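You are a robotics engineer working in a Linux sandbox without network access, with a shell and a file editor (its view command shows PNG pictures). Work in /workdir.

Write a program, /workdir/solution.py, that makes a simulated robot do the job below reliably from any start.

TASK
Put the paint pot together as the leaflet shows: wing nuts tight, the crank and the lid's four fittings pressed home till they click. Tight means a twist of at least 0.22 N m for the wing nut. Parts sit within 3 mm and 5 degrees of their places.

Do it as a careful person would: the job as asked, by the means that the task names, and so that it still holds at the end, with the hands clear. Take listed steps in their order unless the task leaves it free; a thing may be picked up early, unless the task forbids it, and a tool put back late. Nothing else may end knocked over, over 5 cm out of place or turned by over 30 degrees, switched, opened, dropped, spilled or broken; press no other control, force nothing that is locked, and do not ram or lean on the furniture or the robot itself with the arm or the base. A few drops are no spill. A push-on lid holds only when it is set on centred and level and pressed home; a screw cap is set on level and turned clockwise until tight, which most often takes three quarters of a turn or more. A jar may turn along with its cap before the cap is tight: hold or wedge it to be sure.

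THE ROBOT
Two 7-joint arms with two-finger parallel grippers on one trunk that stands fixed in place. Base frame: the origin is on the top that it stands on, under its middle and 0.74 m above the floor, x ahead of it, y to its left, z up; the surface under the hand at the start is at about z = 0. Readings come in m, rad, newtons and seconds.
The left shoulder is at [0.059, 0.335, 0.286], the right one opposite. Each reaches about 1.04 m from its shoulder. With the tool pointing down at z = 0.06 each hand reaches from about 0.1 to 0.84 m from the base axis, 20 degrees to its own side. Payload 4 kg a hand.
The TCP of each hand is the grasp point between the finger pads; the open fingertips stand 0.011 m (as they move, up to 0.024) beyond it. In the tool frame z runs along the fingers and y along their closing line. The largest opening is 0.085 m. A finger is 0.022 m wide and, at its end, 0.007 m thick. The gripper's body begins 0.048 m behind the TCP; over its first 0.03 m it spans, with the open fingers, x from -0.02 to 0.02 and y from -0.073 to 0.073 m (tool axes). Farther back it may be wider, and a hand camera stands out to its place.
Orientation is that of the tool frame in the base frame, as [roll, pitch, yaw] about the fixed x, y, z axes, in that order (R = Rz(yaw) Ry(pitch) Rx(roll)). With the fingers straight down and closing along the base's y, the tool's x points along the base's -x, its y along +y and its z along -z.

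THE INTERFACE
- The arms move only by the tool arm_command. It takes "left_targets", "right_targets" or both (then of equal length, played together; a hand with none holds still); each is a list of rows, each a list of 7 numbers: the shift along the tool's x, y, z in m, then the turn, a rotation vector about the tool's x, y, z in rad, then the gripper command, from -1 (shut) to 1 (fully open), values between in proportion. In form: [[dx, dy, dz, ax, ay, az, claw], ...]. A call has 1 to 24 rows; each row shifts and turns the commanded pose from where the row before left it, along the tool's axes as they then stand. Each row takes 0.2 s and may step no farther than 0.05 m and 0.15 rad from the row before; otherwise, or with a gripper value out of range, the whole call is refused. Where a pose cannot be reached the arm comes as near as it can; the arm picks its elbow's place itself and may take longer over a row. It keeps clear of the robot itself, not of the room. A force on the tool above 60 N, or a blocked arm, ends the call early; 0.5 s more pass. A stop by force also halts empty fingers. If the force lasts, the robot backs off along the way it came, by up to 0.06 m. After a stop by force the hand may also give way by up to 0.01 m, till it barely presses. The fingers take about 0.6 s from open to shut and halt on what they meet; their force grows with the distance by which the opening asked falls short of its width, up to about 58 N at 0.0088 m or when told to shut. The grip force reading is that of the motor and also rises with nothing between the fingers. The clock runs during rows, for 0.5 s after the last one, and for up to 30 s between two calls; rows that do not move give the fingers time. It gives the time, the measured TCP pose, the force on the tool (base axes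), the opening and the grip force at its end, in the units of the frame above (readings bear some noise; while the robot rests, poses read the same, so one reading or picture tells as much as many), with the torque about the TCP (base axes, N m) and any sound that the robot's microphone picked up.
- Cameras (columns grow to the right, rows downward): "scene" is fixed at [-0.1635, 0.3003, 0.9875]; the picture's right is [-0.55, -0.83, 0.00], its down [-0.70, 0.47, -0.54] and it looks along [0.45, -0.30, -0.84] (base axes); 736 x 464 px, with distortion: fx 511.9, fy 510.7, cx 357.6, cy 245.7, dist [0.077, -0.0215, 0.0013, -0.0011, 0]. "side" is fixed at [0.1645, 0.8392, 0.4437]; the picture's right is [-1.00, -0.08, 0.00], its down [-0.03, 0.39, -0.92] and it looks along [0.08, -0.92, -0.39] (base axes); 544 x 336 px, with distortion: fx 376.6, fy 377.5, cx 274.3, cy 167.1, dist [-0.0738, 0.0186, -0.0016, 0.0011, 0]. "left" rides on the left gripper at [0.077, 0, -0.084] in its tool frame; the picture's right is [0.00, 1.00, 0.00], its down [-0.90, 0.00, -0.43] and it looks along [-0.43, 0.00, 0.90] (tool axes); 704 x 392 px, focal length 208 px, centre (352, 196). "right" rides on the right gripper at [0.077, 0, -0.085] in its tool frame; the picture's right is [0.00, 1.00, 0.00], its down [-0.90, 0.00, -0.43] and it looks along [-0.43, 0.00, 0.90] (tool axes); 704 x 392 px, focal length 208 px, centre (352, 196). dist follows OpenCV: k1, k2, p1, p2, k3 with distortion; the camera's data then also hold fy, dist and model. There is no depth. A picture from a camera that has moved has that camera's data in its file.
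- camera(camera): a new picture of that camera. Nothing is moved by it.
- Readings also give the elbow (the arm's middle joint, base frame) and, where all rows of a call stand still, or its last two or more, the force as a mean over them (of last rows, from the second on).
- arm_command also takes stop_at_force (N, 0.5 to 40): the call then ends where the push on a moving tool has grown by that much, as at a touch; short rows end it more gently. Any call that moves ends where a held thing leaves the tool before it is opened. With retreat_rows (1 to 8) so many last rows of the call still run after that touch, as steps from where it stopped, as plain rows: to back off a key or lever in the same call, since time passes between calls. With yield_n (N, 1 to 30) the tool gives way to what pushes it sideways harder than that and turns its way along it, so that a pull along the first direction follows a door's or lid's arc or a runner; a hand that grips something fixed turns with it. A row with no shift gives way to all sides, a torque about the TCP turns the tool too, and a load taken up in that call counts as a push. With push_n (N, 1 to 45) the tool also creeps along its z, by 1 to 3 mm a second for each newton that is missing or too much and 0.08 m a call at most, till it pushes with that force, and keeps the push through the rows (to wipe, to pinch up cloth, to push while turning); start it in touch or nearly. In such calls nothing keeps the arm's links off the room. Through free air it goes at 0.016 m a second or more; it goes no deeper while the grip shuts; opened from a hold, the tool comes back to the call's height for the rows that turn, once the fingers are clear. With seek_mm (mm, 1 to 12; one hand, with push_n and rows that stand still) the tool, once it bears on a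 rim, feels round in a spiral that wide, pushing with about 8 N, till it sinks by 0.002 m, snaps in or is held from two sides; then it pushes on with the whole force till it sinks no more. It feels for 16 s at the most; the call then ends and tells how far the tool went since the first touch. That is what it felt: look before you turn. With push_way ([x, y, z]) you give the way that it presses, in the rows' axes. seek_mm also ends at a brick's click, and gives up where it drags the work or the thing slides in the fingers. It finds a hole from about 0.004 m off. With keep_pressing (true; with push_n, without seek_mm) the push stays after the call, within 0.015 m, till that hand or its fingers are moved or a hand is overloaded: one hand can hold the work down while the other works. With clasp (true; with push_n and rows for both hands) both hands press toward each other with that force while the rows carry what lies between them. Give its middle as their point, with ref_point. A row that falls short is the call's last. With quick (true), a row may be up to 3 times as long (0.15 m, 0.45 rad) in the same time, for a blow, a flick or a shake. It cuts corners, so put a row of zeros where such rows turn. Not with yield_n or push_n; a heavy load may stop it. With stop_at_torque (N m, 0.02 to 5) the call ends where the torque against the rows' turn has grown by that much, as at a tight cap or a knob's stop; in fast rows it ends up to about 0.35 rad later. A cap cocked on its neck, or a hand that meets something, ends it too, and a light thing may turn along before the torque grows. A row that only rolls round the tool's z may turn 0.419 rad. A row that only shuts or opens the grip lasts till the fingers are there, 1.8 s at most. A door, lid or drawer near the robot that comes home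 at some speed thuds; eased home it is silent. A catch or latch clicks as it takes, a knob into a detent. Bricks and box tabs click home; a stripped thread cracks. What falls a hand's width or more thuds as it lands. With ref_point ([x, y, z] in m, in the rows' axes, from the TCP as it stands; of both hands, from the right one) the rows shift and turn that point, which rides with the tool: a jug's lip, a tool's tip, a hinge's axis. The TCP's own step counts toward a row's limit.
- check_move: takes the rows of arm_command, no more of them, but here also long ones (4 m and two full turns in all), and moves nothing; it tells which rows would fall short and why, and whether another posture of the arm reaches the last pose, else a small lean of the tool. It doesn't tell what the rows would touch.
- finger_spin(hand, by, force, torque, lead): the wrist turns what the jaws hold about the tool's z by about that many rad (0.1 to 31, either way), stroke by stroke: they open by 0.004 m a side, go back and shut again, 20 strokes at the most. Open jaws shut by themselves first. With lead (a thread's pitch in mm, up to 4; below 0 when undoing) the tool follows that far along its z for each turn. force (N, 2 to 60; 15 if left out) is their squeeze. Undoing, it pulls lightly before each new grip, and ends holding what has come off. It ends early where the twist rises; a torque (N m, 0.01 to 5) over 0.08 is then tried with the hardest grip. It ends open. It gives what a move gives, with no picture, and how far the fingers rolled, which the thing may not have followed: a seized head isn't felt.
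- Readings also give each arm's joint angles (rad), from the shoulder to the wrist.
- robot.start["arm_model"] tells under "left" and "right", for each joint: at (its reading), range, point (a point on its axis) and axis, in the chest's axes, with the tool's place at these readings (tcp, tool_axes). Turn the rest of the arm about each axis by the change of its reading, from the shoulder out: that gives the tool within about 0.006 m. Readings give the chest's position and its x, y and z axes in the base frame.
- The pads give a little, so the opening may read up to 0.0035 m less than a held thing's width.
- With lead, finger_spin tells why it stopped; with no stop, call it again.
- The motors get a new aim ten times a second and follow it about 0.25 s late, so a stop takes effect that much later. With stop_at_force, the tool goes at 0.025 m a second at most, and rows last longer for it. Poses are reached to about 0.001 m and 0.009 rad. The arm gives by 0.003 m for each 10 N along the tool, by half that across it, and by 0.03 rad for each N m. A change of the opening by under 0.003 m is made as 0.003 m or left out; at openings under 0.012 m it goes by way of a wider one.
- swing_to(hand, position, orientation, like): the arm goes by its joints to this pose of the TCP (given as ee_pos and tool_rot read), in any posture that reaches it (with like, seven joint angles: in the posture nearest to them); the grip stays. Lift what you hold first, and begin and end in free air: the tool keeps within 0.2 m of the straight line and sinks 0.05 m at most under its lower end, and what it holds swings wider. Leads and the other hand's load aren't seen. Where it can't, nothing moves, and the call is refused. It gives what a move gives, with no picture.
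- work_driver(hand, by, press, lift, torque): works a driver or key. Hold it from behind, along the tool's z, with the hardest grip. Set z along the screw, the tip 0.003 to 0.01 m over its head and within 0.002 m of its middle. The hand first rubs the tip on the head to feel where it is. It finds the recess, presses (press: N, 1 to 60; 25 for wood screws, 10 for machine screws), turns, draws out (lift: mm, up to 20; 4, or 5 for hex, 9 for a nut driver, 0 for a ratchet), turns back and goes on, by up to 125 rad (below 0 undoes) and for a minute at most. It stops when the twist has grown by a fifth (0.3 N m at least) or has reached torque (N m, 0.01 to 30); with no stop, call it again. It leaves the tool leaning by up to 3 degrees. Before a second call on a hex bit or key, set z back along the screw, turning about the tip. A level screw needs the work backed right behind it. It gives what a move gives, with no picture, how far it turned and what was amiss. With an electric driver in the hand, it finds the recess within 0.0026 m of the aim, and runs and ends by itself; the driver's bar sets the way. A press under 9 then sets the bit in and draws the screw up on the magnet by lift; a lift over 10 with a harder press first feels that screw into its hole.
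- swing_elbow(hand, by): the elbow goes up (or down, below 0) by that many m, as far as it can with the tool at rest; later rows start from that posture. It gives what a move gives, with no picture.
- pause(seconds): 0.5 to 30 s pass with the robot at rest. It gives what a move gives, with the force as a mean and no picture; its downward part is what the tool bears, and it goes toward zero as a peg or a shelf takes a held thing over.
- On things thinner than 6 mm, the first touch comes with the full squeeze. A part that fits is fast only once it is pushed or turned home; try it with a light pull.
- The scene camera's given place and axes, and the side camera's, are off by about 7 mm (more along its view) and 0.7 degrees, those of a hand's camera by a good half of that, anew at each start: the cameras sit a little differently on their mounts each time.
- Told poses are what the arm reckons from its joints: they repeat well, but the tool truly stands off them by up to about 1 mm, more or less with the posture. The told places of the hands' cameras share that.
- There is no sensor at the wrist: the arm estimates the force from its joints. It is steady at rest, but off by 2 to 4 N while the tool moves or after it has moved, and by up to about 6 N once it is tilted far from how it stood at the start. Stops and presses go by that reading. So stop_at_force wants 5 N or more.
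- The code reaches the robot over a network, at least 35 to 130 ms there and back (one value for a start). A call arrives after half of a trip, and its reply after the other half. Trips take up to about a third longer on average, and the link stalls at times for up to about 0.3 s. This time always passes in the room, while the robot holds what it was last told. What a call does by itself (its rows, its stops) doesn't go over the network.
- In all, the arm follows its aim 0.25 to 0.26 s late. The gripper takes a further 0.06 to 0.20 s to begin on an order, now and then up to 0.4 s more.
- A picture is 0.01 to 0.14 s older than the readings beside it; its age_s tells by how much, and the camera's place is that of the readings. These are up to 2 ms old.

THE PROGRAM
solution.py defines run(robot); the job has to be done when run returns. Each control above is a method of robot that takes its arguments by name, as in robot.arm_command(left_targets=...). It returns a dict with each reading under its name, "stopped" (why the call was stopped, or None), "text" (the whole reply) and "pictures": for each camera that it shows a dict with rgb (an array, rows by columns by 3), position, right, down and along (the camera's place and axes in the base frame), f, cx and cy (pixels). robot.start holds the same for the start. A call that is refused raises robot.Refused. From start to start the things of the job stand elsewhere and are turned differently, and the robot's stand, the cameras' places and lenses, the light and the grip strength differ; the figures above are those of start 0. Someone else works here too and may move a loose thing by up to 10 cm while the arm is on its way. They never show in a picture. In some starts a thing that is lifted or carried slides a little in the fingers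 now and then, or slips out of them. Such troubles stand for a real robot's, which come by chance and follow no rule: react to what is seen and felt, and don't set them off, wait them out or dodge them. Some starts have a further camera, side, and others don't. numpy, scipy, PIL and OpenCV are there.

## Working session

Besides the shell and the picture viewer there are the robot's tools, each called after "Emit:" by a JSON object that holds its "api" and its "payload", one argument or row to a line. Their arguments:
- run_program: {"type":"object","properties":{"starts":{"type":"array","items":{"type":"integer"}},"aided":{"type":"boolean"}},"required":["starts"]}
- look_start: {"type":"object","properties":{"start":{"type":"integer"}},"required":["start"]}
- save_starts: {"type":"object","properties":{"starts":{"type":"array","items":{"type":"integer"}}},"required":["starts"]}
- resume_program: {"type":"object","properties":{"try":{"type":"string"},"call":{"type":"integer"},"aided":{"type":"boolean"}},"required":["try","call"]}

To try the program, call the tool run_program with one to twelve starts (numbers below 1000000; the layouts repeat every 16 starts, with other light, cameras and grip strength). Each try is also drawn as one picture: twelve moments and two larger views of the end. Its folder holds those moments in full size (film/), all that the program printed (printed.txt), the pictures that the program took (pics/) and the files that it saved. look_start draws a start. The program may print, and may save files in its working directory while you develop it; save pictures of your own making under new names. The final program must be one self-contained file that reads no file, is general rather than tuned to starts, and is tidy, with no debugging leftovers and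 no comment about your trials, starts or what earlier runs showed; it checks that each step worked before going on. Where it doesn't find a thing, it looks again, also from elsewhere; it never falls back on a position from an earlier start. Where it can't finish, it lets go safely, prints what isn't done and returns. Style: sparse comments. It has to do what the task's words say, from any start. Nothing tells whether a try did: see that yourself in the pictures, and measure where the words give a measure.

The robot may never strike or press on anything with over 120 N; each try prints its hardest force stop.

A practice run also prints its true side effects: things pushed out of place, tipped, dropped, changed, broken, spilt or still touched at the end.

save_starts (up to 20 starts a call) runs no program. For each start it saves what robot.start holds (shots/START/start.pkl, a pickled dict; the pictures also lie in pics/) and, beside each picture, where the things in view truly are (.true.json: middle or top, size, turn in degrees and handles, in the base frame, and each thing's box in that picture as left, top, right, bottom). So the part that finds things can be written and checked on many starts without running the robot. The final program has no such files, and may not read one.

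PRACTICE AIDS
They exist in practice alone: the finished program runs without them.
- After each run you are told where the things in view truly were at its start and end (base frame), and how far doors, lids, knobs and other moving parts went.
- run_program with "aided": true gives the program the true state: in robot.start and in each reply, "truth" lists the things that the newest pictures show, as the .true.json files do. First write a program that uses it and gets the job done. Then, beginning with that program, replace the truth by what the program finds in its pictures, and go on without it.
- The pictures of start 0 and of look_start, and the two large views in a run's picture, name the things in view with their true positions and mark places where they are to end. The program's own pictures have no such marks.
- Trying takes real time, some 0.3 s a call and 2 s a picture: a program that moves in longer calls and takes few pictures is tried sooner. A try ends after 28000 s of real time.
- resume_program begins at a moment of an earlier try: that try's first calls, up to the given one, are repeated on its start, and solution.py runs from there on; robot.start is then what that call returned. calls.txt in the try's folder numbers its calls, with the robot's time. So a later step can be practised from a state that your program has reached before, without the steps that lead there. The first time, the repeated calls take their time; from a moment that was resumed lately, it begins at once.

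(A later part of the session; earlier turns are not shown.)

```bash
cd /workdir; ls; wc -l src/*; ls runs | tail -15
```

```text
__pycache__
bak
build.sh
calls.py
dbg.py
dev.py
harvest.py
lg.sh
m1.py
m2.py
meas.py
pics
rp.py
runs
see.py
shots
solution.py
src
start0
sub.py
tmp
tools.py
   232 src/a_geometry.py
   122 src/b_models.py
   457 src/c_vision.py
   340 src/d_arm.py
    92 src/d_plan.py
   283 src/e_cell.py
   379 src/f_handle.py
   246 src/g_job.py
  2151 total
031_start39
032_start32
033_start33
034_start48
034_start49
034_start50
034_start52
034_start54
034_start55
034_start56
034_start58
034_start60
034_start61
034_start62
034_start63
```

```bash
cd /workdir; cat src/e_cell.py
```

```text
# ---------------------------------------------------------------- looking about

SIGHT = LENS @ spin(Y, 15 * DEG)
SURVEY = [(0.36, 0.26), (0.2, 0.38), (0.2, 0.12), (0.36, -0.01),
          (0.2, -0.14), (0.38, -0.26), (0.2, -0.39), (0.38, -0.48)]
BASE_HEIGHTS = {"pot": BOARD_TOP, "lid": BOARD_TOP + 0.106}


class Cell:
    """What is known of the workplace, and the means to learn more."""

    def __init__(self, robot):
        self.robot, self.state = robot, robot.start
        self.random = np.random.default_rng(0)
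        self.parts, self.bench, self.stand = make_parts(), make_bench(), make_stand()
        self.unexplored = Body("unexplored", [box(None, (0, 900), (-900, 900), (0, 190))], np.eye(4))
        self.arms = [Arm(self, "left"), Arm(self, "right")]
        self.base, self.doubt, self.done = self.parts["pot"], False, 0

    @property
    def holder(self):
        return next((arm for arm in self.arms if arm.load), None)

    def known(self, without=()):
        bodies = [self.stand, self.unexplored, self.bench, *self.parts.values()]
        return [body for body in bodies if body.pose is not None and body not in without]

    def loose(self):
        return [part for part in self.parts.values() if part.seat is None and part is not self.base]

    def fix(self, part):
        """From now on the part counts as one with the pot."""
        part.seat = inv(self.base.pose) @ part.pose

    def follow_base(self):
        for part in self.parts.values():
            if part.seat is not None:
                part.pose = self.base.pose @ part.seat

    def rebase(self, base):
        members = [part for part in self.parts.values() if part not in self.loose() and part is not base]
        self.base, base.seat = base, None
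        for part in members:
            self.fix(part)

    def viewpoint(self, arm, points, distance, seen, steepest, turning, avoid):
        """The posture from which an arm's camera best sees the points from a new side."""
        target = points.mean(0)
        slants, azimuths = np.array([(0, 0)] + list(product(np.arange(20, steepest + 1, 20) * DEG, circle(12)))).T
        eyes = shift(target) @ spin(Z, azimuths) @ spin(Y, slants) @ rise(distance) @ DOWN
        bodies = arm.obstacles()
        solid = [body for body in bodies[:-1] if distances([body], points, limit=0.01).max() > 0.001]
        covered = np.array([hidden(solid, eye, points) for eye in eyes[:, :3, 3]])
        if arm.other.load:
            covered |= [in_line_of_sight(*arm.other.spheres(), eye, points).any(1) for eye in eyes[:, :3, 3]]
        costs = 5 * covered.mean(1) + 0.5 * np.abs(slants - (steepest - 40) * DEG * 2)
        for picture in seen:
            way = target - picture.pose[:3, 3]
            costs += 3 * np.maximum(1.1 - np.arccos(np.abs(eyes[:, :3, 2] @ way / norm(way)).clip(0, 1)), 0)
        tools = (eyes[:, None] @ spin(Z, circle(12)) @ inv(SIGHT)).reshape(-1, 4, 4)
        costs = np.repeat(costs, 12) + 2 * norm(tools[:, :3, 3] - arm.tool[:3, 3], axis=1)
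        costs += 0.2 * self.random.random(len(costs))
        for picture in seen:
            costs += turning * np.maximum(tools[:, :3, 1] @ picture.pose[:3, 0], 0)
        free = hand_room(bodies + avoid, tools, arm.gap, 0.03) > 0.025
        return arm.posture(tools[free, None], costs[free], haste=0.6, avoid=avoid) if free.any() else None

    def glance(self, points, distance, seen=(), arms=None, steepest=40, turning=0.0, avoid=()):
        """Takes a picture of the points with a hand's camera."""
        for _ in range(5):
            best = None
            for farther, arm in product((0, 0.03, 0.07, 0.12, 0.2), arms or self.arms):
                if best is None or best.cost > 4.5 + 12 * farther + turning or best.farther == farther:
                    view = self.viewpoint(arm, points, distance + farther, seen, steepest, turning, list(avoid))
                    if view and (best is None or view.cost + 12 * farther < best.cost):
                        best, best.cost, best.farther = view, view.cost + 12 * farther, farther
            if best is None:
                break
            with suppress(NoWay):
                best.arm.travel(best)
                best.arm.rest()
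                log("glance", best.arm.name, "cost %.1f" % best.cost, "dist %.2f" % norm((best.arm.tool @ LENS)[:3, 3] - points.mean(0)))  #DEBUG
                return best.arm.picture()
        raise Setback("no view of the place")

    def look_at(self, centre, distance, spread=0.01, count=2):
        points = centre + spread * np.array([[0, 0, 0], [1, 0, 0], [-1, 0, 0], [0, 1, 0], [0, -1, 0]])
        pictures = []
        for _ in range(count):
            pictures.append(self.glance(points, distance, pictures))
        return pictures

    def survey(self, jitter=0.0):
        """Pictures of the whole top from above."""
        pictures = []
        for spot in SURVEY:
            arm = self.arms[spot[1] < 0]
            eye = shift(np.r_[spot, 0.33] + jitter * self.random.uniform(-1, 1, 3) * [1, 0.5, 0.3])
            yaws = np.array([0, 25, -25, 50, -50, 90, -90]) * DEG
            tools = eye @ spin(Z, yaws - arm.side * np.pi / 2) @ DOWN @ inv(SIGHT)
            free = hand_room(arm.obstacles(), tools, arm.gap) > 0.02
            posture = arm.posture(tools[free, None], 2 * np.abs(yaws[free])) if free.any() else None
            try:
                if posture:
                    arm.travel(posture)
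                    pictures.append(arm.picture())
            except Setback as setback:
                print(setback)
        if len(pictures) < 4:
            raise Setback("too little of the top was seen")
        return pictures

    def search_on_base(self, pictures):
        """A search for what has fallen into the pot or onto it."""
        middle = self.base.centre()[:2]
        fitted = [part for part in self.parts.values() if part.seat is not None and part.kind in SMALL_KINDS[2:]]
        floors = self.base.pose[2, 3] + np.array([0.1, 0.106, 0.012] if self.base.kind == "pot" else [0.006])
        return Search(pictures, middle - 0.12, middle + 0.12, fitted, floors)

    def sort_out(self, parts, pictures, centre=None, reach=1.0):
        """Finds parts on the top, the large ones first, within reach of a centre."""
        corners = apply(self.bench.pose, np.array([[-0.4, -0.57, 0], [0.3, 0.575, 0]]))[:, :2]
        centre = corners.mean(0) if centre is None else centre[:2]
        low, high = np.clip([centre - reach, centre + reach], *corners)
        searches = [Search(pictures, low, np.maximum(high, low + 0.05), self.known(parts))]
        if self.base in self.known(parts) and norm(self.base.centre()[:2] - centre) < reach + 0.06:
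            searches.append(self.search_on_base(pictures))
        for kinds in (["pot"], ["lid", "gasket"], ["liner"], ["washer"], SMALL_KINDS):
            group = [part for part in parts if part.kind in kinds]
            parts = [part for part in parts if part not in group]
            identify(group, searches, self.known(group + parts))
            searches[0].leave_out([part for part in group if part.pose is not None])
            for part in group:  #DEBUG
                report(self, part, "sorted", part.pose is not None and part.option.match)  #DEBUG

    def explore(self):
        """Finds the board and the parts, and how the cameras sit on the hands."""
        bench, lid, pot = self.bench, self.parts["lid"], self.parts["pot"]
        for arm in self.arms:
            arm.open_to(0.085)
        pictures = self.survey()
        for jitter in (0.05, 0.08, 0):
            guesses = Search(pictures, (0.0, -0.66), (0.62, 0.5), [self.stand]).guesses(bench, 0, 0.0, [0.0])
            if guesses:
                bench.pose = guesses[0][1]
                fit({bench: slack(5, 0.5, 0.1, 1)}, pictures, [])
                for name, place in HOLDERS.items():
                    self.parts[name].pose = bench.pose @ shift(np.array(place) * MM)
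                slacks = {bench: slack(5, 0.5, 0.1, 1), lid: slack(5, 1, 0.5, 3), pot: slack(5, 0.5, 0.1, 1)}
                fit(slacks, pictures, self.known([self.unexplored]), (8, 5, 3, 2, 1), mounts=True)
                bench.pose = levelled(bench.pose, 0.0)
                log("bench", bench.pose[:3, 3], agreement(bench, pictures, [])[0])  #DEBUG
                if agreement(bench, pictures, [])[0] > 0.3:
                    break
            if not jitter:
                raise Setback("the board wasn't found")
            pictures = self.survey(jitter)
        self.unexplored.pose = None
        self.sort_out(list(self.parts.values()), pictures)
        for part in (pot, lid):
            if part.pose is None:
                self.locate(part)
        close = []
        for arm in self.arms[::-1]:
            seen = []
            for _ in range(4):
                seen.append(self.glance(lid.centre()[None], 0.21, seen, [arm], turning=4))
            close += seen
        pot.pose = self.by_studs(pot.pose, pictures + close)
        slacks = {lid: slack(5, 1, 0.5, 3), pot: slack(5, 1, 0.2, 2)}
        fit(slacks, close, self.known(), (8, 5, 3, 2, 1, 1), mounts=True)
        fit({bench: slack(5, 0.5, 0.1, 1)}, pictures, self.known())
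        bench.pose = levelled(bench.pose, 0.0)
        for part in self.known([self.stand, bench, lid]):
            fit({part: slack(4, 2, 0.1 / part.reach)}, pictures, self.known())
        for part in self.known([self.stand, bench]):  #DEBUG
            report(self, part, "explored", agreement(part, pictures, self.known())[0])  #DEBUG

    def by_studs(self, pose, pictures):
        """The pot's pose, turned so that its studs stand where they are seen and about as in the leaflet."""
        pot = self.parts["pot"]
        turns = heading(self.bench.pose) - heading(pose) + np.arange(-45, 46, 1.5) * DEG
        return best_turn(Body("studs", pot.pieces[3:]), pose, turns, pictures, self.known([pot]))

    def confirm(self, part, pictures):
        """Sharpens a part's pose; tells whether every picture that shows it bears that out."""
        if part.pose is None:
            return False
        known = self.known()
        match = polish(part, pictures, known, self.random)
        if part.kind == "pot":
            part.pose = self.by_studs(part.pose, pictures)
        lay_down(part, pictures, known, FLOORS + (HOLDERS.get(part.name, (0, 0, 0))[2] * MM,))
        singles = [agreement(part, [picture], known) for picture in pictures]
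        shown = [single for single, share in singles if share > 0.25]
        report(self, part, "confirm", match, np.round(singles, 2).tolist())  #DEBUG
        return match > PLAIN and len(shown) > 1 and min(shown) > 0.75 * PLAIN

    def recognise(self, part, pictures):
        """Finds a part in close pictures, where it was thought to be or near there."""
        centre = part.centre()
        for other in self.loose():
            if other is not part and other.pose is not None and norm(other.centre() - centre) < 0.06 + other.reach:
                earlier = other.pose
                fit({other: slack(3, 2, 0.15 / other.reach)}, pictures, self.known(), (4, 2, 1))
                match, share = agreement(other, pictures, self.known())
                if match < 0.55 or share < 0.4:
                    other.pose = earlier
        if not part.round and part.kind in SMALL_KINDS and lean(part.pose) < 0.2:
            part.pose = best_turn(part, part.pose, circle(36), pictures, self.known())
        earlier = part.pose
        self.sort_out([part], pictures, centre, 0.03 + part.reach)
        if part.pose is None:
            part.pose = earlier
        if self.confirm(part, pictures):
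            return True
        part.pose = None
        self.sort_out([part], pictures, centre, 0.13 + part.reach)
        return self.confirm(part, pictures)

    def hunt(self, part, everywhere):
        """Looks for a part round where it was last, or over the whole top."""
        if everywhere or part.last is None:
            pictures = self.survey(0.05)
            return self.sort_out([part] if part is self.base else self.loose(), pictures)
        pictures = self.look_at(part.last * [1, 1, 0] + 0.03 * UP, 0.3, 0.09, 3)
        self.sort_out([part], pictures, part.last, 0.3)

    def locate(self, part):
        """Measures where a part is, from close by."""
        if part.pose is not None:
            part.last = part.centre()
        for attempt in range(5):
            if part.pose is None:
                self.hunt(part, everywhere=attempt > 2)
            if part.pose is not None:
                lead = part.centre()
                pictures = self.look_at(lead, 0.13 + 1.1 * part.reach, 0.5 * part.reach)
                if self.recognise(part, pictures):
                    part.last = part.centre()
                    if part is not self.base and norm((part.last - self.base.centre())[:2]) < 0.09:
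                        self.measure_base(pictures)
                    return
                part.false_leads.append(lead)
                part.pose = None
        raise Lost(f"the {part.name} wasn't found")

    def measure_base(self, pictures):
        """Refits the pot, or its lid once that is on; tells whether the pictures bear it out."""
        base, earlier = self.base, self.base.pose
        base.pose = levelled(earlier, BASE_HEIGHTS[base.kind])
        fit({base: slack(2, 0.3, 0.3, 1)}, pictures, self.known(), (5, 3, 2, 1, 1))
        match = agreement(base, pictures, self.known())[0]
        report(self, base, "base", match)  #DEBUG
        if match < 0.42:
            base.pose = earlier
        self.follow_base()
        self.doubt = match < 0.42
        return not self.doubt

    def locate_base(self):
        """Measures the pot afresh from close by, also if it has been pushed or turned."""
        base, earlier = self.base, self.base.pose
        pictures = self.look_at(base.centre(), 0.22, 0.05)
        search = Search(pictures, earlier[:2, 3] - 0.2, earlier[:2, 3] + 0.2, [self.bench])
        guesses = search.guesses(base, 0, BASE_HEIGHTS[base.kind], heading(earlier) + np.arange(-45, 46, 5) * DEG)
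        best, score = earlier, 0.0
        for base.pose in [earlier] + [pose for _, pose in guesses[:3]]:
            for reaches in (REACHES[1:], REACHES[3:]):
                self.follow_base()
                fit({base: slack(8, 0.3, 0.3, 6)}, pictures, self.known(), reaches)
            if base.kind == "pot":
                base.pose = self.by_studs(base.pose, pictures)
            self.follow_base()
            match = agreement(base, pictures, self.known())[0]
            report(self, base, "relocate", match, np.degrees(heading(base.pose)))  #DEBUG
            if match > score + 0.02:
                best, score = base.pose, match
        base.pose = best if score > 0.42 else earlier
        if not self.measure_base(pictures):
            raise Setback("the pot wasn't found")
```

```bash
cd /workdir; cat src/f_handle.py
```

```text
# ---------------------------------------------------------------- picking and placing

CLEAR_HEIGHT = 0.195


class Place:
    """Where a part belongs on the pot, or on the lid once that is on. Lengths in mm.

    Entry is the height over the seat at which it meets its guide; early, how far it may drop.
    """

    def __init__(self, name, point, entry, early=0, hover=None, turn=None):
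        self.name, self.local = name, shift(np.array(point) * MM)
        self.entry, self.early, self.hover = entry * MM, early * MM, (hover or entry + 30) * MM
        self.turn = turn

    def target(self, cell):
        turns = np.zeros(1) if self.name == "lid" else circle(24)
        costs = 0.0 if self.turn is None or cell.parts[self.name].round else 0.4 * np.abs(wrap(turns - self.turn * DEG))
        return SimpleNamespace(seats=cell.base.pose @ self.local @ spin(Z, turns), costs=costs,
                               hover=self.hover, early=self.early)

    def holds(self, cell):
        """Whether the part's pose as last measured is this place."""
        part = cell.parts[self.name]
        pose = inv(cell.base.pose @ self.local) @ part.pose
        aside, high = norm(apply(pose, part.middle[None] * UP)[0, :2]), pose[2, 3]
        log("holds", self.name, "aside %.1f high %.1f lean %.1f" % (aside / MM, high / MM, lean(pose) / DEG))  #DEBUG
        if part.kind == "nut":
            return aside < 0.005 and -0.009 < high < 0.004 and lean(pose) < 0.25
        if part.kind in SMALL_KINDS[1:]:
            return aside < 0.004 and abs(high) < 0.005 and lean(pose) < 0.2
        return (aside < 0.0028 and abs(high) < 0.0028 and lean(pose) * part.reach < 0.003
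                and (part.round or abs(heading(pose)) < 0.05))


def close_on(arm, part, move, leeway):
    """Takes the open fingers from above a part to their place round it, and shuts them."""
    _, near, grasp = part.pose @ inv(move.planned_for) @ move.path
    arm.settle(near)
    short = between(grasp, near, 11)[1]
    for _ in range(2):
        if arm.line(short, stop_at_force=8) is None:
            break
    if norm(arm.tool[:3, 3] - short[:3, 3]) > 0.003:
        arm.line(near)
        raise Setback(f"the fingers met something on their way to the {part.name}")
    if move.touch and arm.line(rise(-0.005) @ grasp, 0.002, stop_at_force=6):
        early = min(tip_room(arm.obstacles([part]), arm.tool, arm.gap, thickness) for thickness in (0, 0.0075))
        log("touch dz %.1f" % (early / MM))  #DEBUG
        grasp = rise(np.clip(early, -0.0015, 0.0015)) @ grasp
    arm.line(grasp, 0.005)
    arm.open_to(0)
    log("gripped", part.name, "gap %.1f of %.1f" % (arm.gap / MM, move.width / MM))  #DEBUG
    if not max(move.width - leeway, 0.002) < arm.gap < move.width + 0.004:
        arm.open_to(move.opening)
        arm.line(near)
        raise Setback(f"the fingers missed the {part.name}")


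def pick(cell, part, move, leeway=0.004):
    arm, move.planned_for = move.arm, part.pose
    log("pick", part.name, arm.name, "cost %.1f" % move.cost, "tilts", np.degrees([tilt(move.path[0]), tilt(move.place.path[0])]).round(), "open %.0f" % (move.opening / MM), "touch", move.touch)  #DEBUG
    arm.travel(move.pick)
    arm.open_to(move.opening)
    picture = arm.picture()
    fit({part: slack(1, 0.3, 0.3, 2)}, [picture], cell.known(), (3, 2, 1))
    match, share = agreement(part, [picture], cell.known())
    report(cell, part, "hover", match, share)  #DEBUG
    if share > 0.3 and match < 0.45:
        raise Setback(f"the {part.name} isn't where it was")
    if share < 0.5:
        part.pose = move.planned_for
    close_on(arm, part, move, leeway)
    arm.load, arm.grip, arm.width = part, inv(move.grasp), arm.gap
    arm.origin, part.pose, part.tight = part.pose, None, False
    arm.settle(shift(move.path[0, :3, 3] - move.path[2, :3, 3]) @ arm.tool, stop_at_force=20)
    return arm


def lower(arm, pose, enough):
    """Lowers the held part till it bears; tells how far above the pose it stays."""
    goal = pose @ inv(arm.grip)
    for force in (7, 11):
        arm.line(rise(-0.003) @ goal, 0.005, stop_at_force=force)
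        above = 0.0 if arm.load.tight else arm.tool[2, 3] - goal[2, 3]
        log("lowered", arm.load.name, "above %.1f" % (above / MM), arm.reading("force"), bool(arm.cell.state["stopped"]))  #DEBUG
        if above < enough:
            break
    return above


def let_go(arm, height):
    part = arm.load
    arm.line(rise(0.001) @ arm.tool)
    part.pose = arm.tool @ arm.grip
    arm.load = None
    arm.open_to(arm.width + 0.007)
    if arm.line(rise(0.015) @ arm.tool, stop_at_force=10):
        arm.open_to(arm.width + 0.012)
    arm.line(rise(height) @ arm.tool)


def clear_spots(cell, part):
    """Two places on the board, well apart, with room for a part and a hand."""
    grid = np.stack(np.meshgrid(np.arange(-0.12, 0.13, 0.02), np.arange(-0.3, 0.4, 0.02), 0.09), -1).reshape(-1, 3)
    spots = apply(cell.bench.pose, grid)
    room = np.minimum(distances(cell.known([part]), spots, limit=0.078),
                      2 * distances(cell.known([part, cell.stand]), spots - 0.045 * UP, limit=0.033) + 0.012)
    room += 0.25 * distances(cell.known([part]), spots + 0.08 * UP, limit=0.15)
    room -= 0.02 * norm(spots - [0.42, 0, 0], axis=1)
    first = spots[room.argmax()]
    second = spots[(room - (norm(spots - first, axis=1) < 0.25)).argmax()]
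    return shift([[*spot[:2], BOARD_TOP] for spot in (first, second)])


def resting_places(cell, part):
    """For each way that a part can lie, poses of it on a clear spot."""
    for spot, rest in product(clear_spots(cell, part), part.rests):
        footing = apply(rest, part.corners)
        if np.ptp(footing[footing[:, 2] < 0.002], axis=0).max() > 0.012:
            poses = spot @ spin(Z, circle(12)) @ rest
            poses = poses[distances(cell.known([part]), apply(rise(0.003) @ poses, part.skin)).min(1) > 0.002]
            if len(poses):
                yield SimpleNamespace(seats=poses, costs=0.0, hover=0.06, early=0.001)


def plan_detour(cell, part, target):
    """A move that lays the part down so that it can then be taken to the target."""
    lying, best = part.pose, None
    for stop in resting_places(cell, part):
        if plan_move(cell, part, stop, np.inf) is None:
            continue
        onward = []
        for part.pose in stop.seats:
            onward.append(getattr(plan_move(cell, part, target, np.inf), "cost", 50.0))
        part.pose, stop.costs = lying, np.array(onward)
        log("detour", np.round(onward, 1))  #DEBUG
        move = plan_move(cell, part, stop, min(onward) + 3)
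        if move and (best is None or move.cost < best.cost):
            best, best.onward = move, stop.costs[norm(stop.seats - move.place.seat, axis=(1, 2)).argmin()]
        if best and best.cost < 9:
            break
    return best


def set_down(arm, place):
    arm.travel(place)
    arm.line(rise(0.025) @ place.seat @ inv(arm.grip), stop_at_force=10)
    lower(arm, rise(-0.005) @ place.seat, 0.012)
    let_go(arm, 0.05)


def as_it_is(cell, part, pose):
    """Poses of a part on the clear spots, tipped as in the given pose."""
    pose = shift(-part.centre(pose) * [1, 1, 0]) @ pose
    pose = rise(-apply(pose, part.corners)[:, 2].min()) @ pose
    return [SimpleNamespace(seats=spot @ spin(Z, circle(12)) @ pose, costs=0.0, hover=0.07, early=0.02)
            for spot in clear_spots(cell, part)]


def put_aside(cell, arm):
    """Lays the held part back, or on a clear spot, if need be just as it hangs under an upright hand."""
    part = arm.load
    stops = [*resting_places(cell, part), *as_it_is(cell, part, DOWN @ arm.grip)]
    if part.reach > 0.055:
        stops.insert(0, SimpleNamespace(seats=arm.origin[None], costs=0.0, hover=0.08, early=0.003))
    for stop in stops:
        place = release_at(part, inv(arm.grip), arm.width, stop, arm)
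        if place:
            with suppress(NoWay):
                return set_down(arm, place)
    raise Setback(f"no place to lay the {part.name} down")


def rough_holds(part):
    """Level pinches across the middle of a part, however it lies."""
    holds = []
    for angle in circle(24):
        frame = shift(part.centre()) @ spin(Z, angle) @ DOWN
        skin = apply(inv(frame) @ part.pose, part.skin)
        span = skin[np.abs(skin[:, 0]) < 0.019, 1]
        if len(span) and np.ptp(span) < 0.062:
            holds.append((inv(part.pose) @ frame @ shift([0, (span.min() + span.max()) / 2, 0]), np.ptp(span), 0, 0))
    return holds


def bring_out(cell, part):
    """Pinches a part wherever the fingers fit and lays it in the open, or else a part that is in its way."""
    near = [other for other in cell.loose() if other.pose is not None and other.kind in SMALL_KINDS
            and distances([other], apply(part.pose, part.skin)).min() < 0.035]
    for thing in sorted(near, key=lambda other: norm(other.centre() - part.centre())):
        if thing is not part:
            cell.locate(thing)
        holds = rough_holds(thing)
        for stop in as_it_is(cell, thing, thing.pose) if holds else ():
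            move = plan_move(cell, thing, stop, holds=holds)
            if move:
                return set_down(pick(cell, thing, move, leeway=0.03), move.place)
    raise Setback(f"no grasp reaches the {part.name}")


def fetch(cell, part, place, failures, relaid):
    """Picks a located part up for its place, or lays it better, or brings it out; gives the arm that holds it, if any.

    Failures counts the earlier tries at the part as it lies now.
    """
    move = plan_move(cell, part, place.target(cell), 2.5)
    stubborn = failures % 5 if part.kind in SMALL_KINDS else 0
    if stubborn < 4 and (move is None or stubborn > 1 or (move.cost > 6 and not relaid)):
        detour = plan_detour(cell, part, place.target(cell))
        if detour and (move is None or stubborn > 1
                       or max(detour.onward, detour.cost - detour.onward) < move.cost - 1):
            return set_down(pick(cell, part, detour), detour.place)
    return pick(cell, part, move) if move and stubborn < 4 else bring_out(cell, part)


def measure_load(cell, arm, wary=False):
    """Finds from both hands' cameras how the part sits in the fingers, and where the pot is."""
    part, pictures = arm.load, [arm.other.picture(), arm.picture()]
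    part.pose, pads = arm.tool @ arm.grip, arm.tool @ rise(fingertip(arm.gap) - 0.006)
    try:
        known = cell.known()
        fit_between_pads(part, pads, pictures, known, cell.random, 0.04 if wary or part.reach > 0.055 else 0.12)
        if not cell.measure_base(pictures):
            raise Setback("the pot isn't where it was")
        fit({part: hinged(part, pads, FIRM_GRIP), cell.base: slack(0.7, 0.5, 0.2, 0.3)}, pictures, known, (2, 1, 1))
        cell.follow_base()
        match = agreement(part, pictures, known)[0]
        report(cell, part, "held", match, [np.round(agreement(part, [p], known), 2).tolist() for p in pictures], "slid", (unscrew(inv(arm.tool @ arm.grip) @ part.pose) / np.repeat([MM, DEG], 3)).round(1))  #DEBUG
        if match < 0.42:
            raise Setback(f"the {part.name} isn't seen well in the fingers")
        arm.grip = inv(arm.tool) @ part.pose
    finally:
        part.pose = None


def stays_clear(arm, goal):
    """Whether a small move to the goal keeps the hand off everything."""
    path = between(arm.tool, goal, 5)
    return (norm(unscrew(inv(path[0]) @ goal)[3:]) < 0.25
            and hand_room(arm.obstacles(now=True), path, arm.gap).min() > -0.002)


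def approach(cell, arm, place):
    """Carries the held part over its place, with the other hand watching; returns its seat on the base."""
    part = arm.load
    for _ in range(3):
        release = release_at(part, inv(arm.grip), arm.width, place.target(cell), arm)
        if release is None:
            break
        arm.travel(release)
        seat = inv(cell.base.pose) @ release.seat
        sweep = [arm.as_body(arm.joints, arm.tool) for _ in range(2)]
        sweep[0].pose, sweep[1].pose = rise(-place.hover / 2), rise(-place.hover)
        foot = cell.random.choice(part.skin[part.skin[:, 2] < 0.045], 12)
        points = apply(arm.tool @ arm.grip, np.vstack([foot, np.outer([0, -0.005, -0.01] * 2, UP)]))
        cell.glance(points, 0.13 + part.reach, [arm.picture()], [arm.other], 60, avoid=sweep)
        measure_load(cell, arm)
        path = rise([place.hover, place.entry, place.early]) @ cell.base.pose @ seat @ inv(arm.grip)
        if all(stays_clear(arm, goal) for goal in path):
            return seat
    put_aside(cell, arm)
    raise Setback(f"the {part.name} sat badly in the fingers")


def aim(cell, arm, pose_on_base, wary=False):
    """Brings the held part to a pose by sight."""
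    for looks in range(4):
        goal = cell.base.pose @ pose_on_base @ inv(arm.grip)
        miss = unscrew(inv(arm.aim @ arm.grip) @ goal @ arm.grip)
        if not stays_clear(arm, goal):
            raise Setback(f"the {arm.load.name} has turned in the fingers")
        arm.settle(goal, stop_at_force=12)
        if looks == 3 or (looks and norm(miss[:2]) < 0.001 and norm(miss[3:5]) < 0.03):
            return
        measure_load(cell, arm, wary)


def feel_in(arm):
    """Lets the held part feel for its hole."""
    way = (-arm.tool[2, :3]).tolist()
    arm.rows([np.zeros(6)] * 10, push_n=8, seek_mm=3, push_way=way)
    log("seek", arm.cell.state["text"].split("\n")[0][:200])  #DEBUG


def deliver(cell, arm, place):
    """Sets the held part in its place."""
    part, seat = arm.load, approach(cell, arm, place)
    arm.settle(rise(place.hover) @ cell.base.pose @ seat @ inv(arm.grip), stop_at_force=12)
    enough = place.early + (0.0045 if part.kind in SMALL_KINDS[1:] else 0.003)
    for attempt in range(4):
        entry = seat
        if part.kind == "lid":
            entry = shift(apply(cell.parts["stirrer"].seat, 0.154 * UP[None])[0] * [1, 1, 0]) @ seat
        aim(cell, arm, rise(place.entry + 0.005) @ entry, wary=attempt == 2)
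        above = lower(arm, cell.base.pose @ rise(place.entry - 0.007) @ entry, 0.002) if entry is not seat else 0.0
        if above < 0.002:
            if entry is not seat:
                aim(cell, arm, rise(0.031) @ seat)
            above = lower(arm, cell.base.pose @ seat, enough)
        else:
            above += place.entry
        if above >= enough:
            feel_in(arm)
            held = arm.tool @ arm.grip
            above = lower(arm, rise((cell.base.pose @ seat)[2, 3] - held[2, 3]) @ held, enough)
        if above < enough:
            let_go(arm, max(0.04, place.entry if part.kind == "gasket" else 0))
            part.pose = cell.base.pose @ seat
            return
        arm.line(rise(place.entry + 0.005 - above) @ arm.tool, stop_at_force=15)
    put_aside(cell, arm)
    raise Setback(f"the {part.name} wouldn't go in")


def sits_well(cell, place):
    """Checks with both cameras, as they stand, that a part is in its place."""
    part, pictures = cell.parts[place.name], [arm.picture() for arm in cell.arms]
    seat = inv(cell.base.pose) @ part.pose
    cell.measure_base(pictures)
    part.pose = cell.base.pose @ seat
    fit({part: slack(1.5, tip=0.04 / part.reach, turn=8)}, pictures, cell.known(), (4, 2, 1, 1))
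    match = agreement(part, pictures, cell.known())[0]
    report(cell, part, "sits", match)  #DEBUG
    return match > PLAIN - 0.05 and place.holds(cell)


def install(cell, place):
    """Gets a part into its place, whatever goes wrong on the way."""
    part = cell.parts[place.name]
    searches, relaid, spots = 0, False, []
    for arm in cell.arms:
        arm.barred.clear()
    for _ in range(16):
        checkpoint(cell, f"{place.name} {_}")  #DEBUG
        try:
            if not cell.holder:
                if cell.doubt:
                    cell.locate_base()
                seat = place.target(cell).seats[0]
                dropped = part.pose is None and part.last is not None
                if dropped and norm(part.last[:2] - seat[:2, 3]) < 0.04 + part.reach:
                    part.pose = seat
                cell.locate(part)
                if place.holds(cell):
                    return
                spots.append(part.centre())
                failures = sum(norm(spot - spots[-1]) < 0.006 for spot in spots[:-1])
                relaid = fetch(cell, part, place, failures, relaid) is None
            if cell.holder and cell.holder.load is not part:
                put_aside(cell, cell.holder)
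            elif cell.holder:
                deliver(cell, cell.holder, place)
                if sits_well(cell, place):
                    return
        except Setback as setback:
            print(f"{place.name}: {setback}")
            searches += isinstance(setback, Lost)
            if searches > 2:
                raise
            recover(cell)
    raise Setback(f"the {place.name} isn't in its place")


def recover(cell):
    """Takes stock after a setback."""
    arm = cell.holder
    try:
        if arm and arm.line(rise(max(CLEAR_HEIGHT - (arm.tool @ arm.grip)[2, 3], 0)) @ arm.aim, stop_at_force=15):
            let_go(arm, 0.04)
        if cell.holder and arm.troubles >= 2:
            put_aside(cell, arm)
    except Setback as setback:
        print(setback)
    for arm in cell.arms:
        arm.troubles = arm.troubles + 1 if arm.load else 0
```

```bash
cd /workdir; cat src/g_job.py
```

```text
# ---------------------------------------------------------------- the job

TIGHT = 0.33
PITCH = 1.25 * MM
NUT_DOWN = 9.5 * MM
FREE_TURNS = 5
FROM_ABOVE = {"nut": (0.0115, 0.037, [np.pi / 2, -np.pi / 2]), "gauge": (0.034, 0.04, circle(12)),
              "crank": (0.006, 0.02, [0, np.pi])}


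def stand_over(cell, part, paths, gap):
    """Brings a hand to the start of the easiest of some tool paths, each of which begins above the part."""
    for _ in range(3):
        postures = []
        for arm in cell.arms:
            room = hand_room(arm.obstacles([part]), paths, gap, 0.01).min(1)
            free = np.flatnonzero(room > 0.001)
            if len(free):
                postures.append(arm.posture(paths[free], 60 * (0.01 - room[free]), haste=0.3))
        for posture in sorted(filter(None, postures), key=lambda posture: posture.cost)[:1]:
            with suppress(NoWay):
                posture.arm.travel(posture)
                posture.arm.open_to(gap)
                posture.arm.settle(posture.path[0])
                return posture
    raise Setback(f"no hand reaches the {part.name}")


def set_heading(cell, part, turn, sunk=0.0):
    """Notes that a part on the lid has turned, and perhaps sunk."""
    part.seat = rise(-sunk) @ part.seat @ spin(Z, turn)
    cell.follow_base()


def read_heading(cell, part, picture):
    """Finds how a part on the lid is turned; tells by how much that differs from what was thought."""
    if not cell.measure_base([picture]):
        raise Setback("the pot isn't where it was")
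    if part.kind == "crank":
        earlier = part.pose
        fit({part: hinged(part, earlier, slack(0.7, 1, 0.2, 10))}, [picture], cell.known(), (8, 5, 3, 2, 1))
        turn = heading(inv(earlier) @ part.pose)
    else:
        turn = (turn_of_wings if part.kind == "nut" else turn_of_needle)(part, picture)
    set_heading(cell, part, turn)
    report(cell, part, "wings", np.degrees(turn), "heading %.0f" % np.degrees(heading(part.pose)), [t["yaw"] for t in G.truth.get(part.kind, [])])  #DEBUG
    return turn


def hover_over(cell, part, sweep):
    """Brings open fingers over a part on the lid and looks at it; gives the arm and the pose round the part.

    Sweep tells how far the hand must then be free to turn clockwise.
    """
    depth, width, yaws = FROM_ABOVE[part.kind]
    for _ in range(4):
        starts = part.pose @ spin(Z, yaws) @ rise(depth + fingertip(width)) @ DOWN
        turning = spin(Z, np.linspace(0, sweep(part), 8))
        paths = np.array([[rise(0.05) @ start, *start @ turning] for start in starts])
        posture, planned = stand_over(cell, part, paths, width + 0.01), part.pose
        if abs(read_heading(cell, part, posture.arm.picture())) < 0.2:
            return posture.arm, part.pose @ inv(planned) @ posture.path[1]
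    raise Setback(f"the {part.name} isn't seen well")


def go_round(arm, part, goal):
    arm.settle(rise(0.015) @ goal)
    arm.line(goal, stop_at_force=8)
    if norm(arm.tool[:3, 3] - goal[:3, 3]) > 0.003:
        arm.line(rise(0.05) @ goal)
        raise Setback(f"the fingers didn't get round the {part.name}")
    arm.settle(goal)


def turn_nut(cell, nut, turns):
    """Turns a nut down its stud till it has made so many turns in all, or is tight."""
    arm, goal = hover_over(cell, nut, lambda _: np.pi + 0.3)
    go_round(arm, nut, goal)
    roll = arm.joints[6]
    while True:
        stopped = arm.order("finger_spin", hand=arm.name, by=2 * np.pi, force=20, torque=TIGHT, lead=PITCH / MM)
        rolled = float(cell.state["text"].split("fingers rolled:")[1].split()[0])
        log("spin", nut.name, rolled, stopped, "dz %.1f" % ((arm.tool[2, 3] - goal[2, 3]) / MM), arm.reading("force"))  #DEBUG
        sunk = min(rolled / (2 * np.pi) * PITCH, nut.seat[2, 3] - NUT_DOWN)
        set_heading(cell, nut, -rolled, sunk)
        nut.turns += rolled / (2 * np.pi)
        nut.tight = "torque asked for" in (stopped or "") and nut.turns > FREE_TURNS - 1
        if stopped or nut.turns > turns - 0.5:
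            break
        goal = rise(-sunk) @ goal
        arm.rows([[0, 0, 0, 0, 0, (roll - arm.joints[6]) / 9]] * 9)
        arm.settle(goal)
    arm.line(rise(0.05) @ arm.tool)
    if stopped and not nut.tight:
        raise Setback(f"turning the {nut.name} was stopped: {stopped}")
    return rolled


def tighten_nuts(cell):
    """Tightens the nuts in turn, till none of them goes much farther."""
    nuts = [cell.parts[f"nut {number}"] for number in (1, 2, 3)]
    settled = 0
    for nut in nuts * 6:
        rolled = persist(cell, turn_nut, nut, nut.turns + 1)
        settled = 0 if not nut.tight else settled + 1 if rolled < 0.15 else 1
        if settled == len(nuts):
            return
    raise Setback("the wing nuts didn't come tight")


def point(cell, part, wanted):
    """Turns a part that sits loosely on the lid till it points the way that the leaflet shows."""
    def excess(_):
        return wrap(heading(part.seat) - wanted)

    width = FROM_ABOVE[part.kind][1]
    for _ in range(4):
        arm, goal = hover_over(cell, part, excess)
        turn = excess(part)
        if abs(turn) < 2 * DEG:
            return
        go_round(arm, part, goal)
        arm.open_to(width - 0.004)
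        arm.line(goal @ spin(Z, turn), stop_at_force=15)
        set_heading(cell, part, heading(inv(goal @ DOWN) @ arm.tool @ DOWN))
        arm.open_to(width + 0.01)
        arm.line(rise(0.05) @ arm.tool)
    raise Setback(f"the {part.name} doesn't point the right way")


def press_home(cell, part):
    """Presses a fitting down with the shut fingertips till it clicks."""
    top = {"crank": 0.019}.get(part.kind, 2 * part.middle[2])
    for most in (48, 51, 54):
        if part.tight:
            return
        tips = shift(apply(part.pose, top * UP[None])[0] + fingertip(0) * UP) @ spin(Z, circle(12)) @ DOWN
        paths = rise([0.045, 0.02, -0.002]) @ tips[:, None]
        paths = paths[hand_room([part], paths[:, 1], 0) > 0.004]
        posture = stand_over(cell, part, paths, 0)
        arm, goal = posture.arm, posture.path[2]
        arm.settle(rise(0.008) @ goal)
        arm.line(rise(-0.004) @ goal, 0.003, stop_at_force=7)
        part.tight, depth = "snap" in cell.state["text"], 0.0
        log("press touch", part.name, "above %.1f" % ((arm.tool[2, 3] - goal[2, 3] - 0.002) / MM), arm.reading("force"))  #DEBUG
        while not part.tight and depth < 0.05 and arm.reading("force")[2] < most:
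            stopped = arm.rows([[0, 0, 0.002, 0, 0, 0]])
            part.tight, depth = "snap" in cell.state["text"], depth + 0.002
            if stopped:
                break
        log("pressed", part.name, part.tight, depth, "above %.1f" % ((arm.tool[2, 3] - goal[2, 3] - 0.002) / MM), arm.reading("force"))  #DEBUG
        arm.rows([[0, 0, -depth / 2 - 0.01, 0, 0, 0]] * 2)
        arm.line(posture.path[0])
    if not part.tight:
        raise Setback(f"the {part.name} didn't click")


def persist(cell, action, *arguments):
    for arm in cell.arms:
        arm.barred.clear()
    for attempt in range(3):
        checkpoint(cell, f"{action.__name__} {arguments[0].name} {attempt}")  #DEBUG
        try:
            if cell.doubt:
                cell.locate_base()
            return action(cell, *arguments)
        except Setback as setback:
            print(setback)
            recover(cell)
            if attempt == 2:
                raise


def put_in(cell, place):
    part = cell.parts[place.name]
    install(cell, place)
    cell.fix(part)
    if part.kind == "lid":
        cell.rebase(part)
    elif part.kind != "stirrer":
        height = np.clip(part.seat[2, 3] - place.local[2, 3], -0.002, 0.002) * (part.kind in SMALL_KINDS)
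        part.seat = rise(height) @ place.local @ spin(Z, heading(part.seat))
        cell.follow_base()
    return part


def put_on_nut(cell, place):
    persist(cell, turn_nut, put_in(cell, place), FREE_TURNS)


def put_in_fitting(cell, place):
    part = put_in(cell, place)
    if place.turn is not None:
        persist(cell, point, part, place.turn * DEG)
    persist(cell, press_home, part)


def leaflet():
    """The steps in their order, each as a name and what to do."""
    def steps(action, *places):
        return [(place.name, partial(action, place=place)) for place in places]

    return [
        *steps(put_in, Place("liner", (0, 0, 8), 92, early=6), Place("stirrer", (0, 0, 12), 93),
               Place("gasket", (0, 0, 100), 10, early=6, hover=90), Place("lid", (0, 0, 106), 60)),
        *steps(put_in, *(Place(f"washer {k}", (*stud, 6), 20, early=3) for k, stud in enumerate(STUDS, 1))),
        *steps(put_on_nut, *(Place(f"nut {k}", (*stud, 17), 9) for k, stud in enumerate(STUDS, 1))),
        ("tightening the wing nuts", tighten_nuts),
        *steps(put_in_fitting, Place("tube", (*PORTS["white"], -74), 90), Place("coupler", (*PORTS["blue"], 4), 12),
               Place("valve", (*PORTS["red"], 4), 12), Place("gauge", (*PORTS["black"], 4), 12, turn=135),
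               Place("crank", (0, 0, 47.5), 12.5, turn=-90))]


def withdraw(cell):
    """Lays down what is still held and takes the hands out of the way."""
    for arm in cell.arms * 2:
        try:
            if arm.load:
                put_aside(cell, arm)
            arm.park()
        except Setback as setback:
            print(setback)
    if cell.holder:
        with suppress(Setback):
            cell.holder.line(rise(-cell.holder.tool[2, 3]) @ cell.holder.tool, stop_at_force=7)
            let_go(cell.holder, 0.1)


def work(cell):
    steps = leaflet()
    try:
        if cell.bench.pose is None:
            cell.explore()
        while cell.done < len(steps):
            steps[cell.done][1](cell)
            cell.done += 1
    except Setback as setback:
        print(f"Gave up: {setback}. Not done: {', '.join(name for name, _ in steps[cell.done:])}.")
    checkpoint(cell, "end")  #DEBUG
    withdraw(cell)


def run(robot):
    work(Cell(robot))
```

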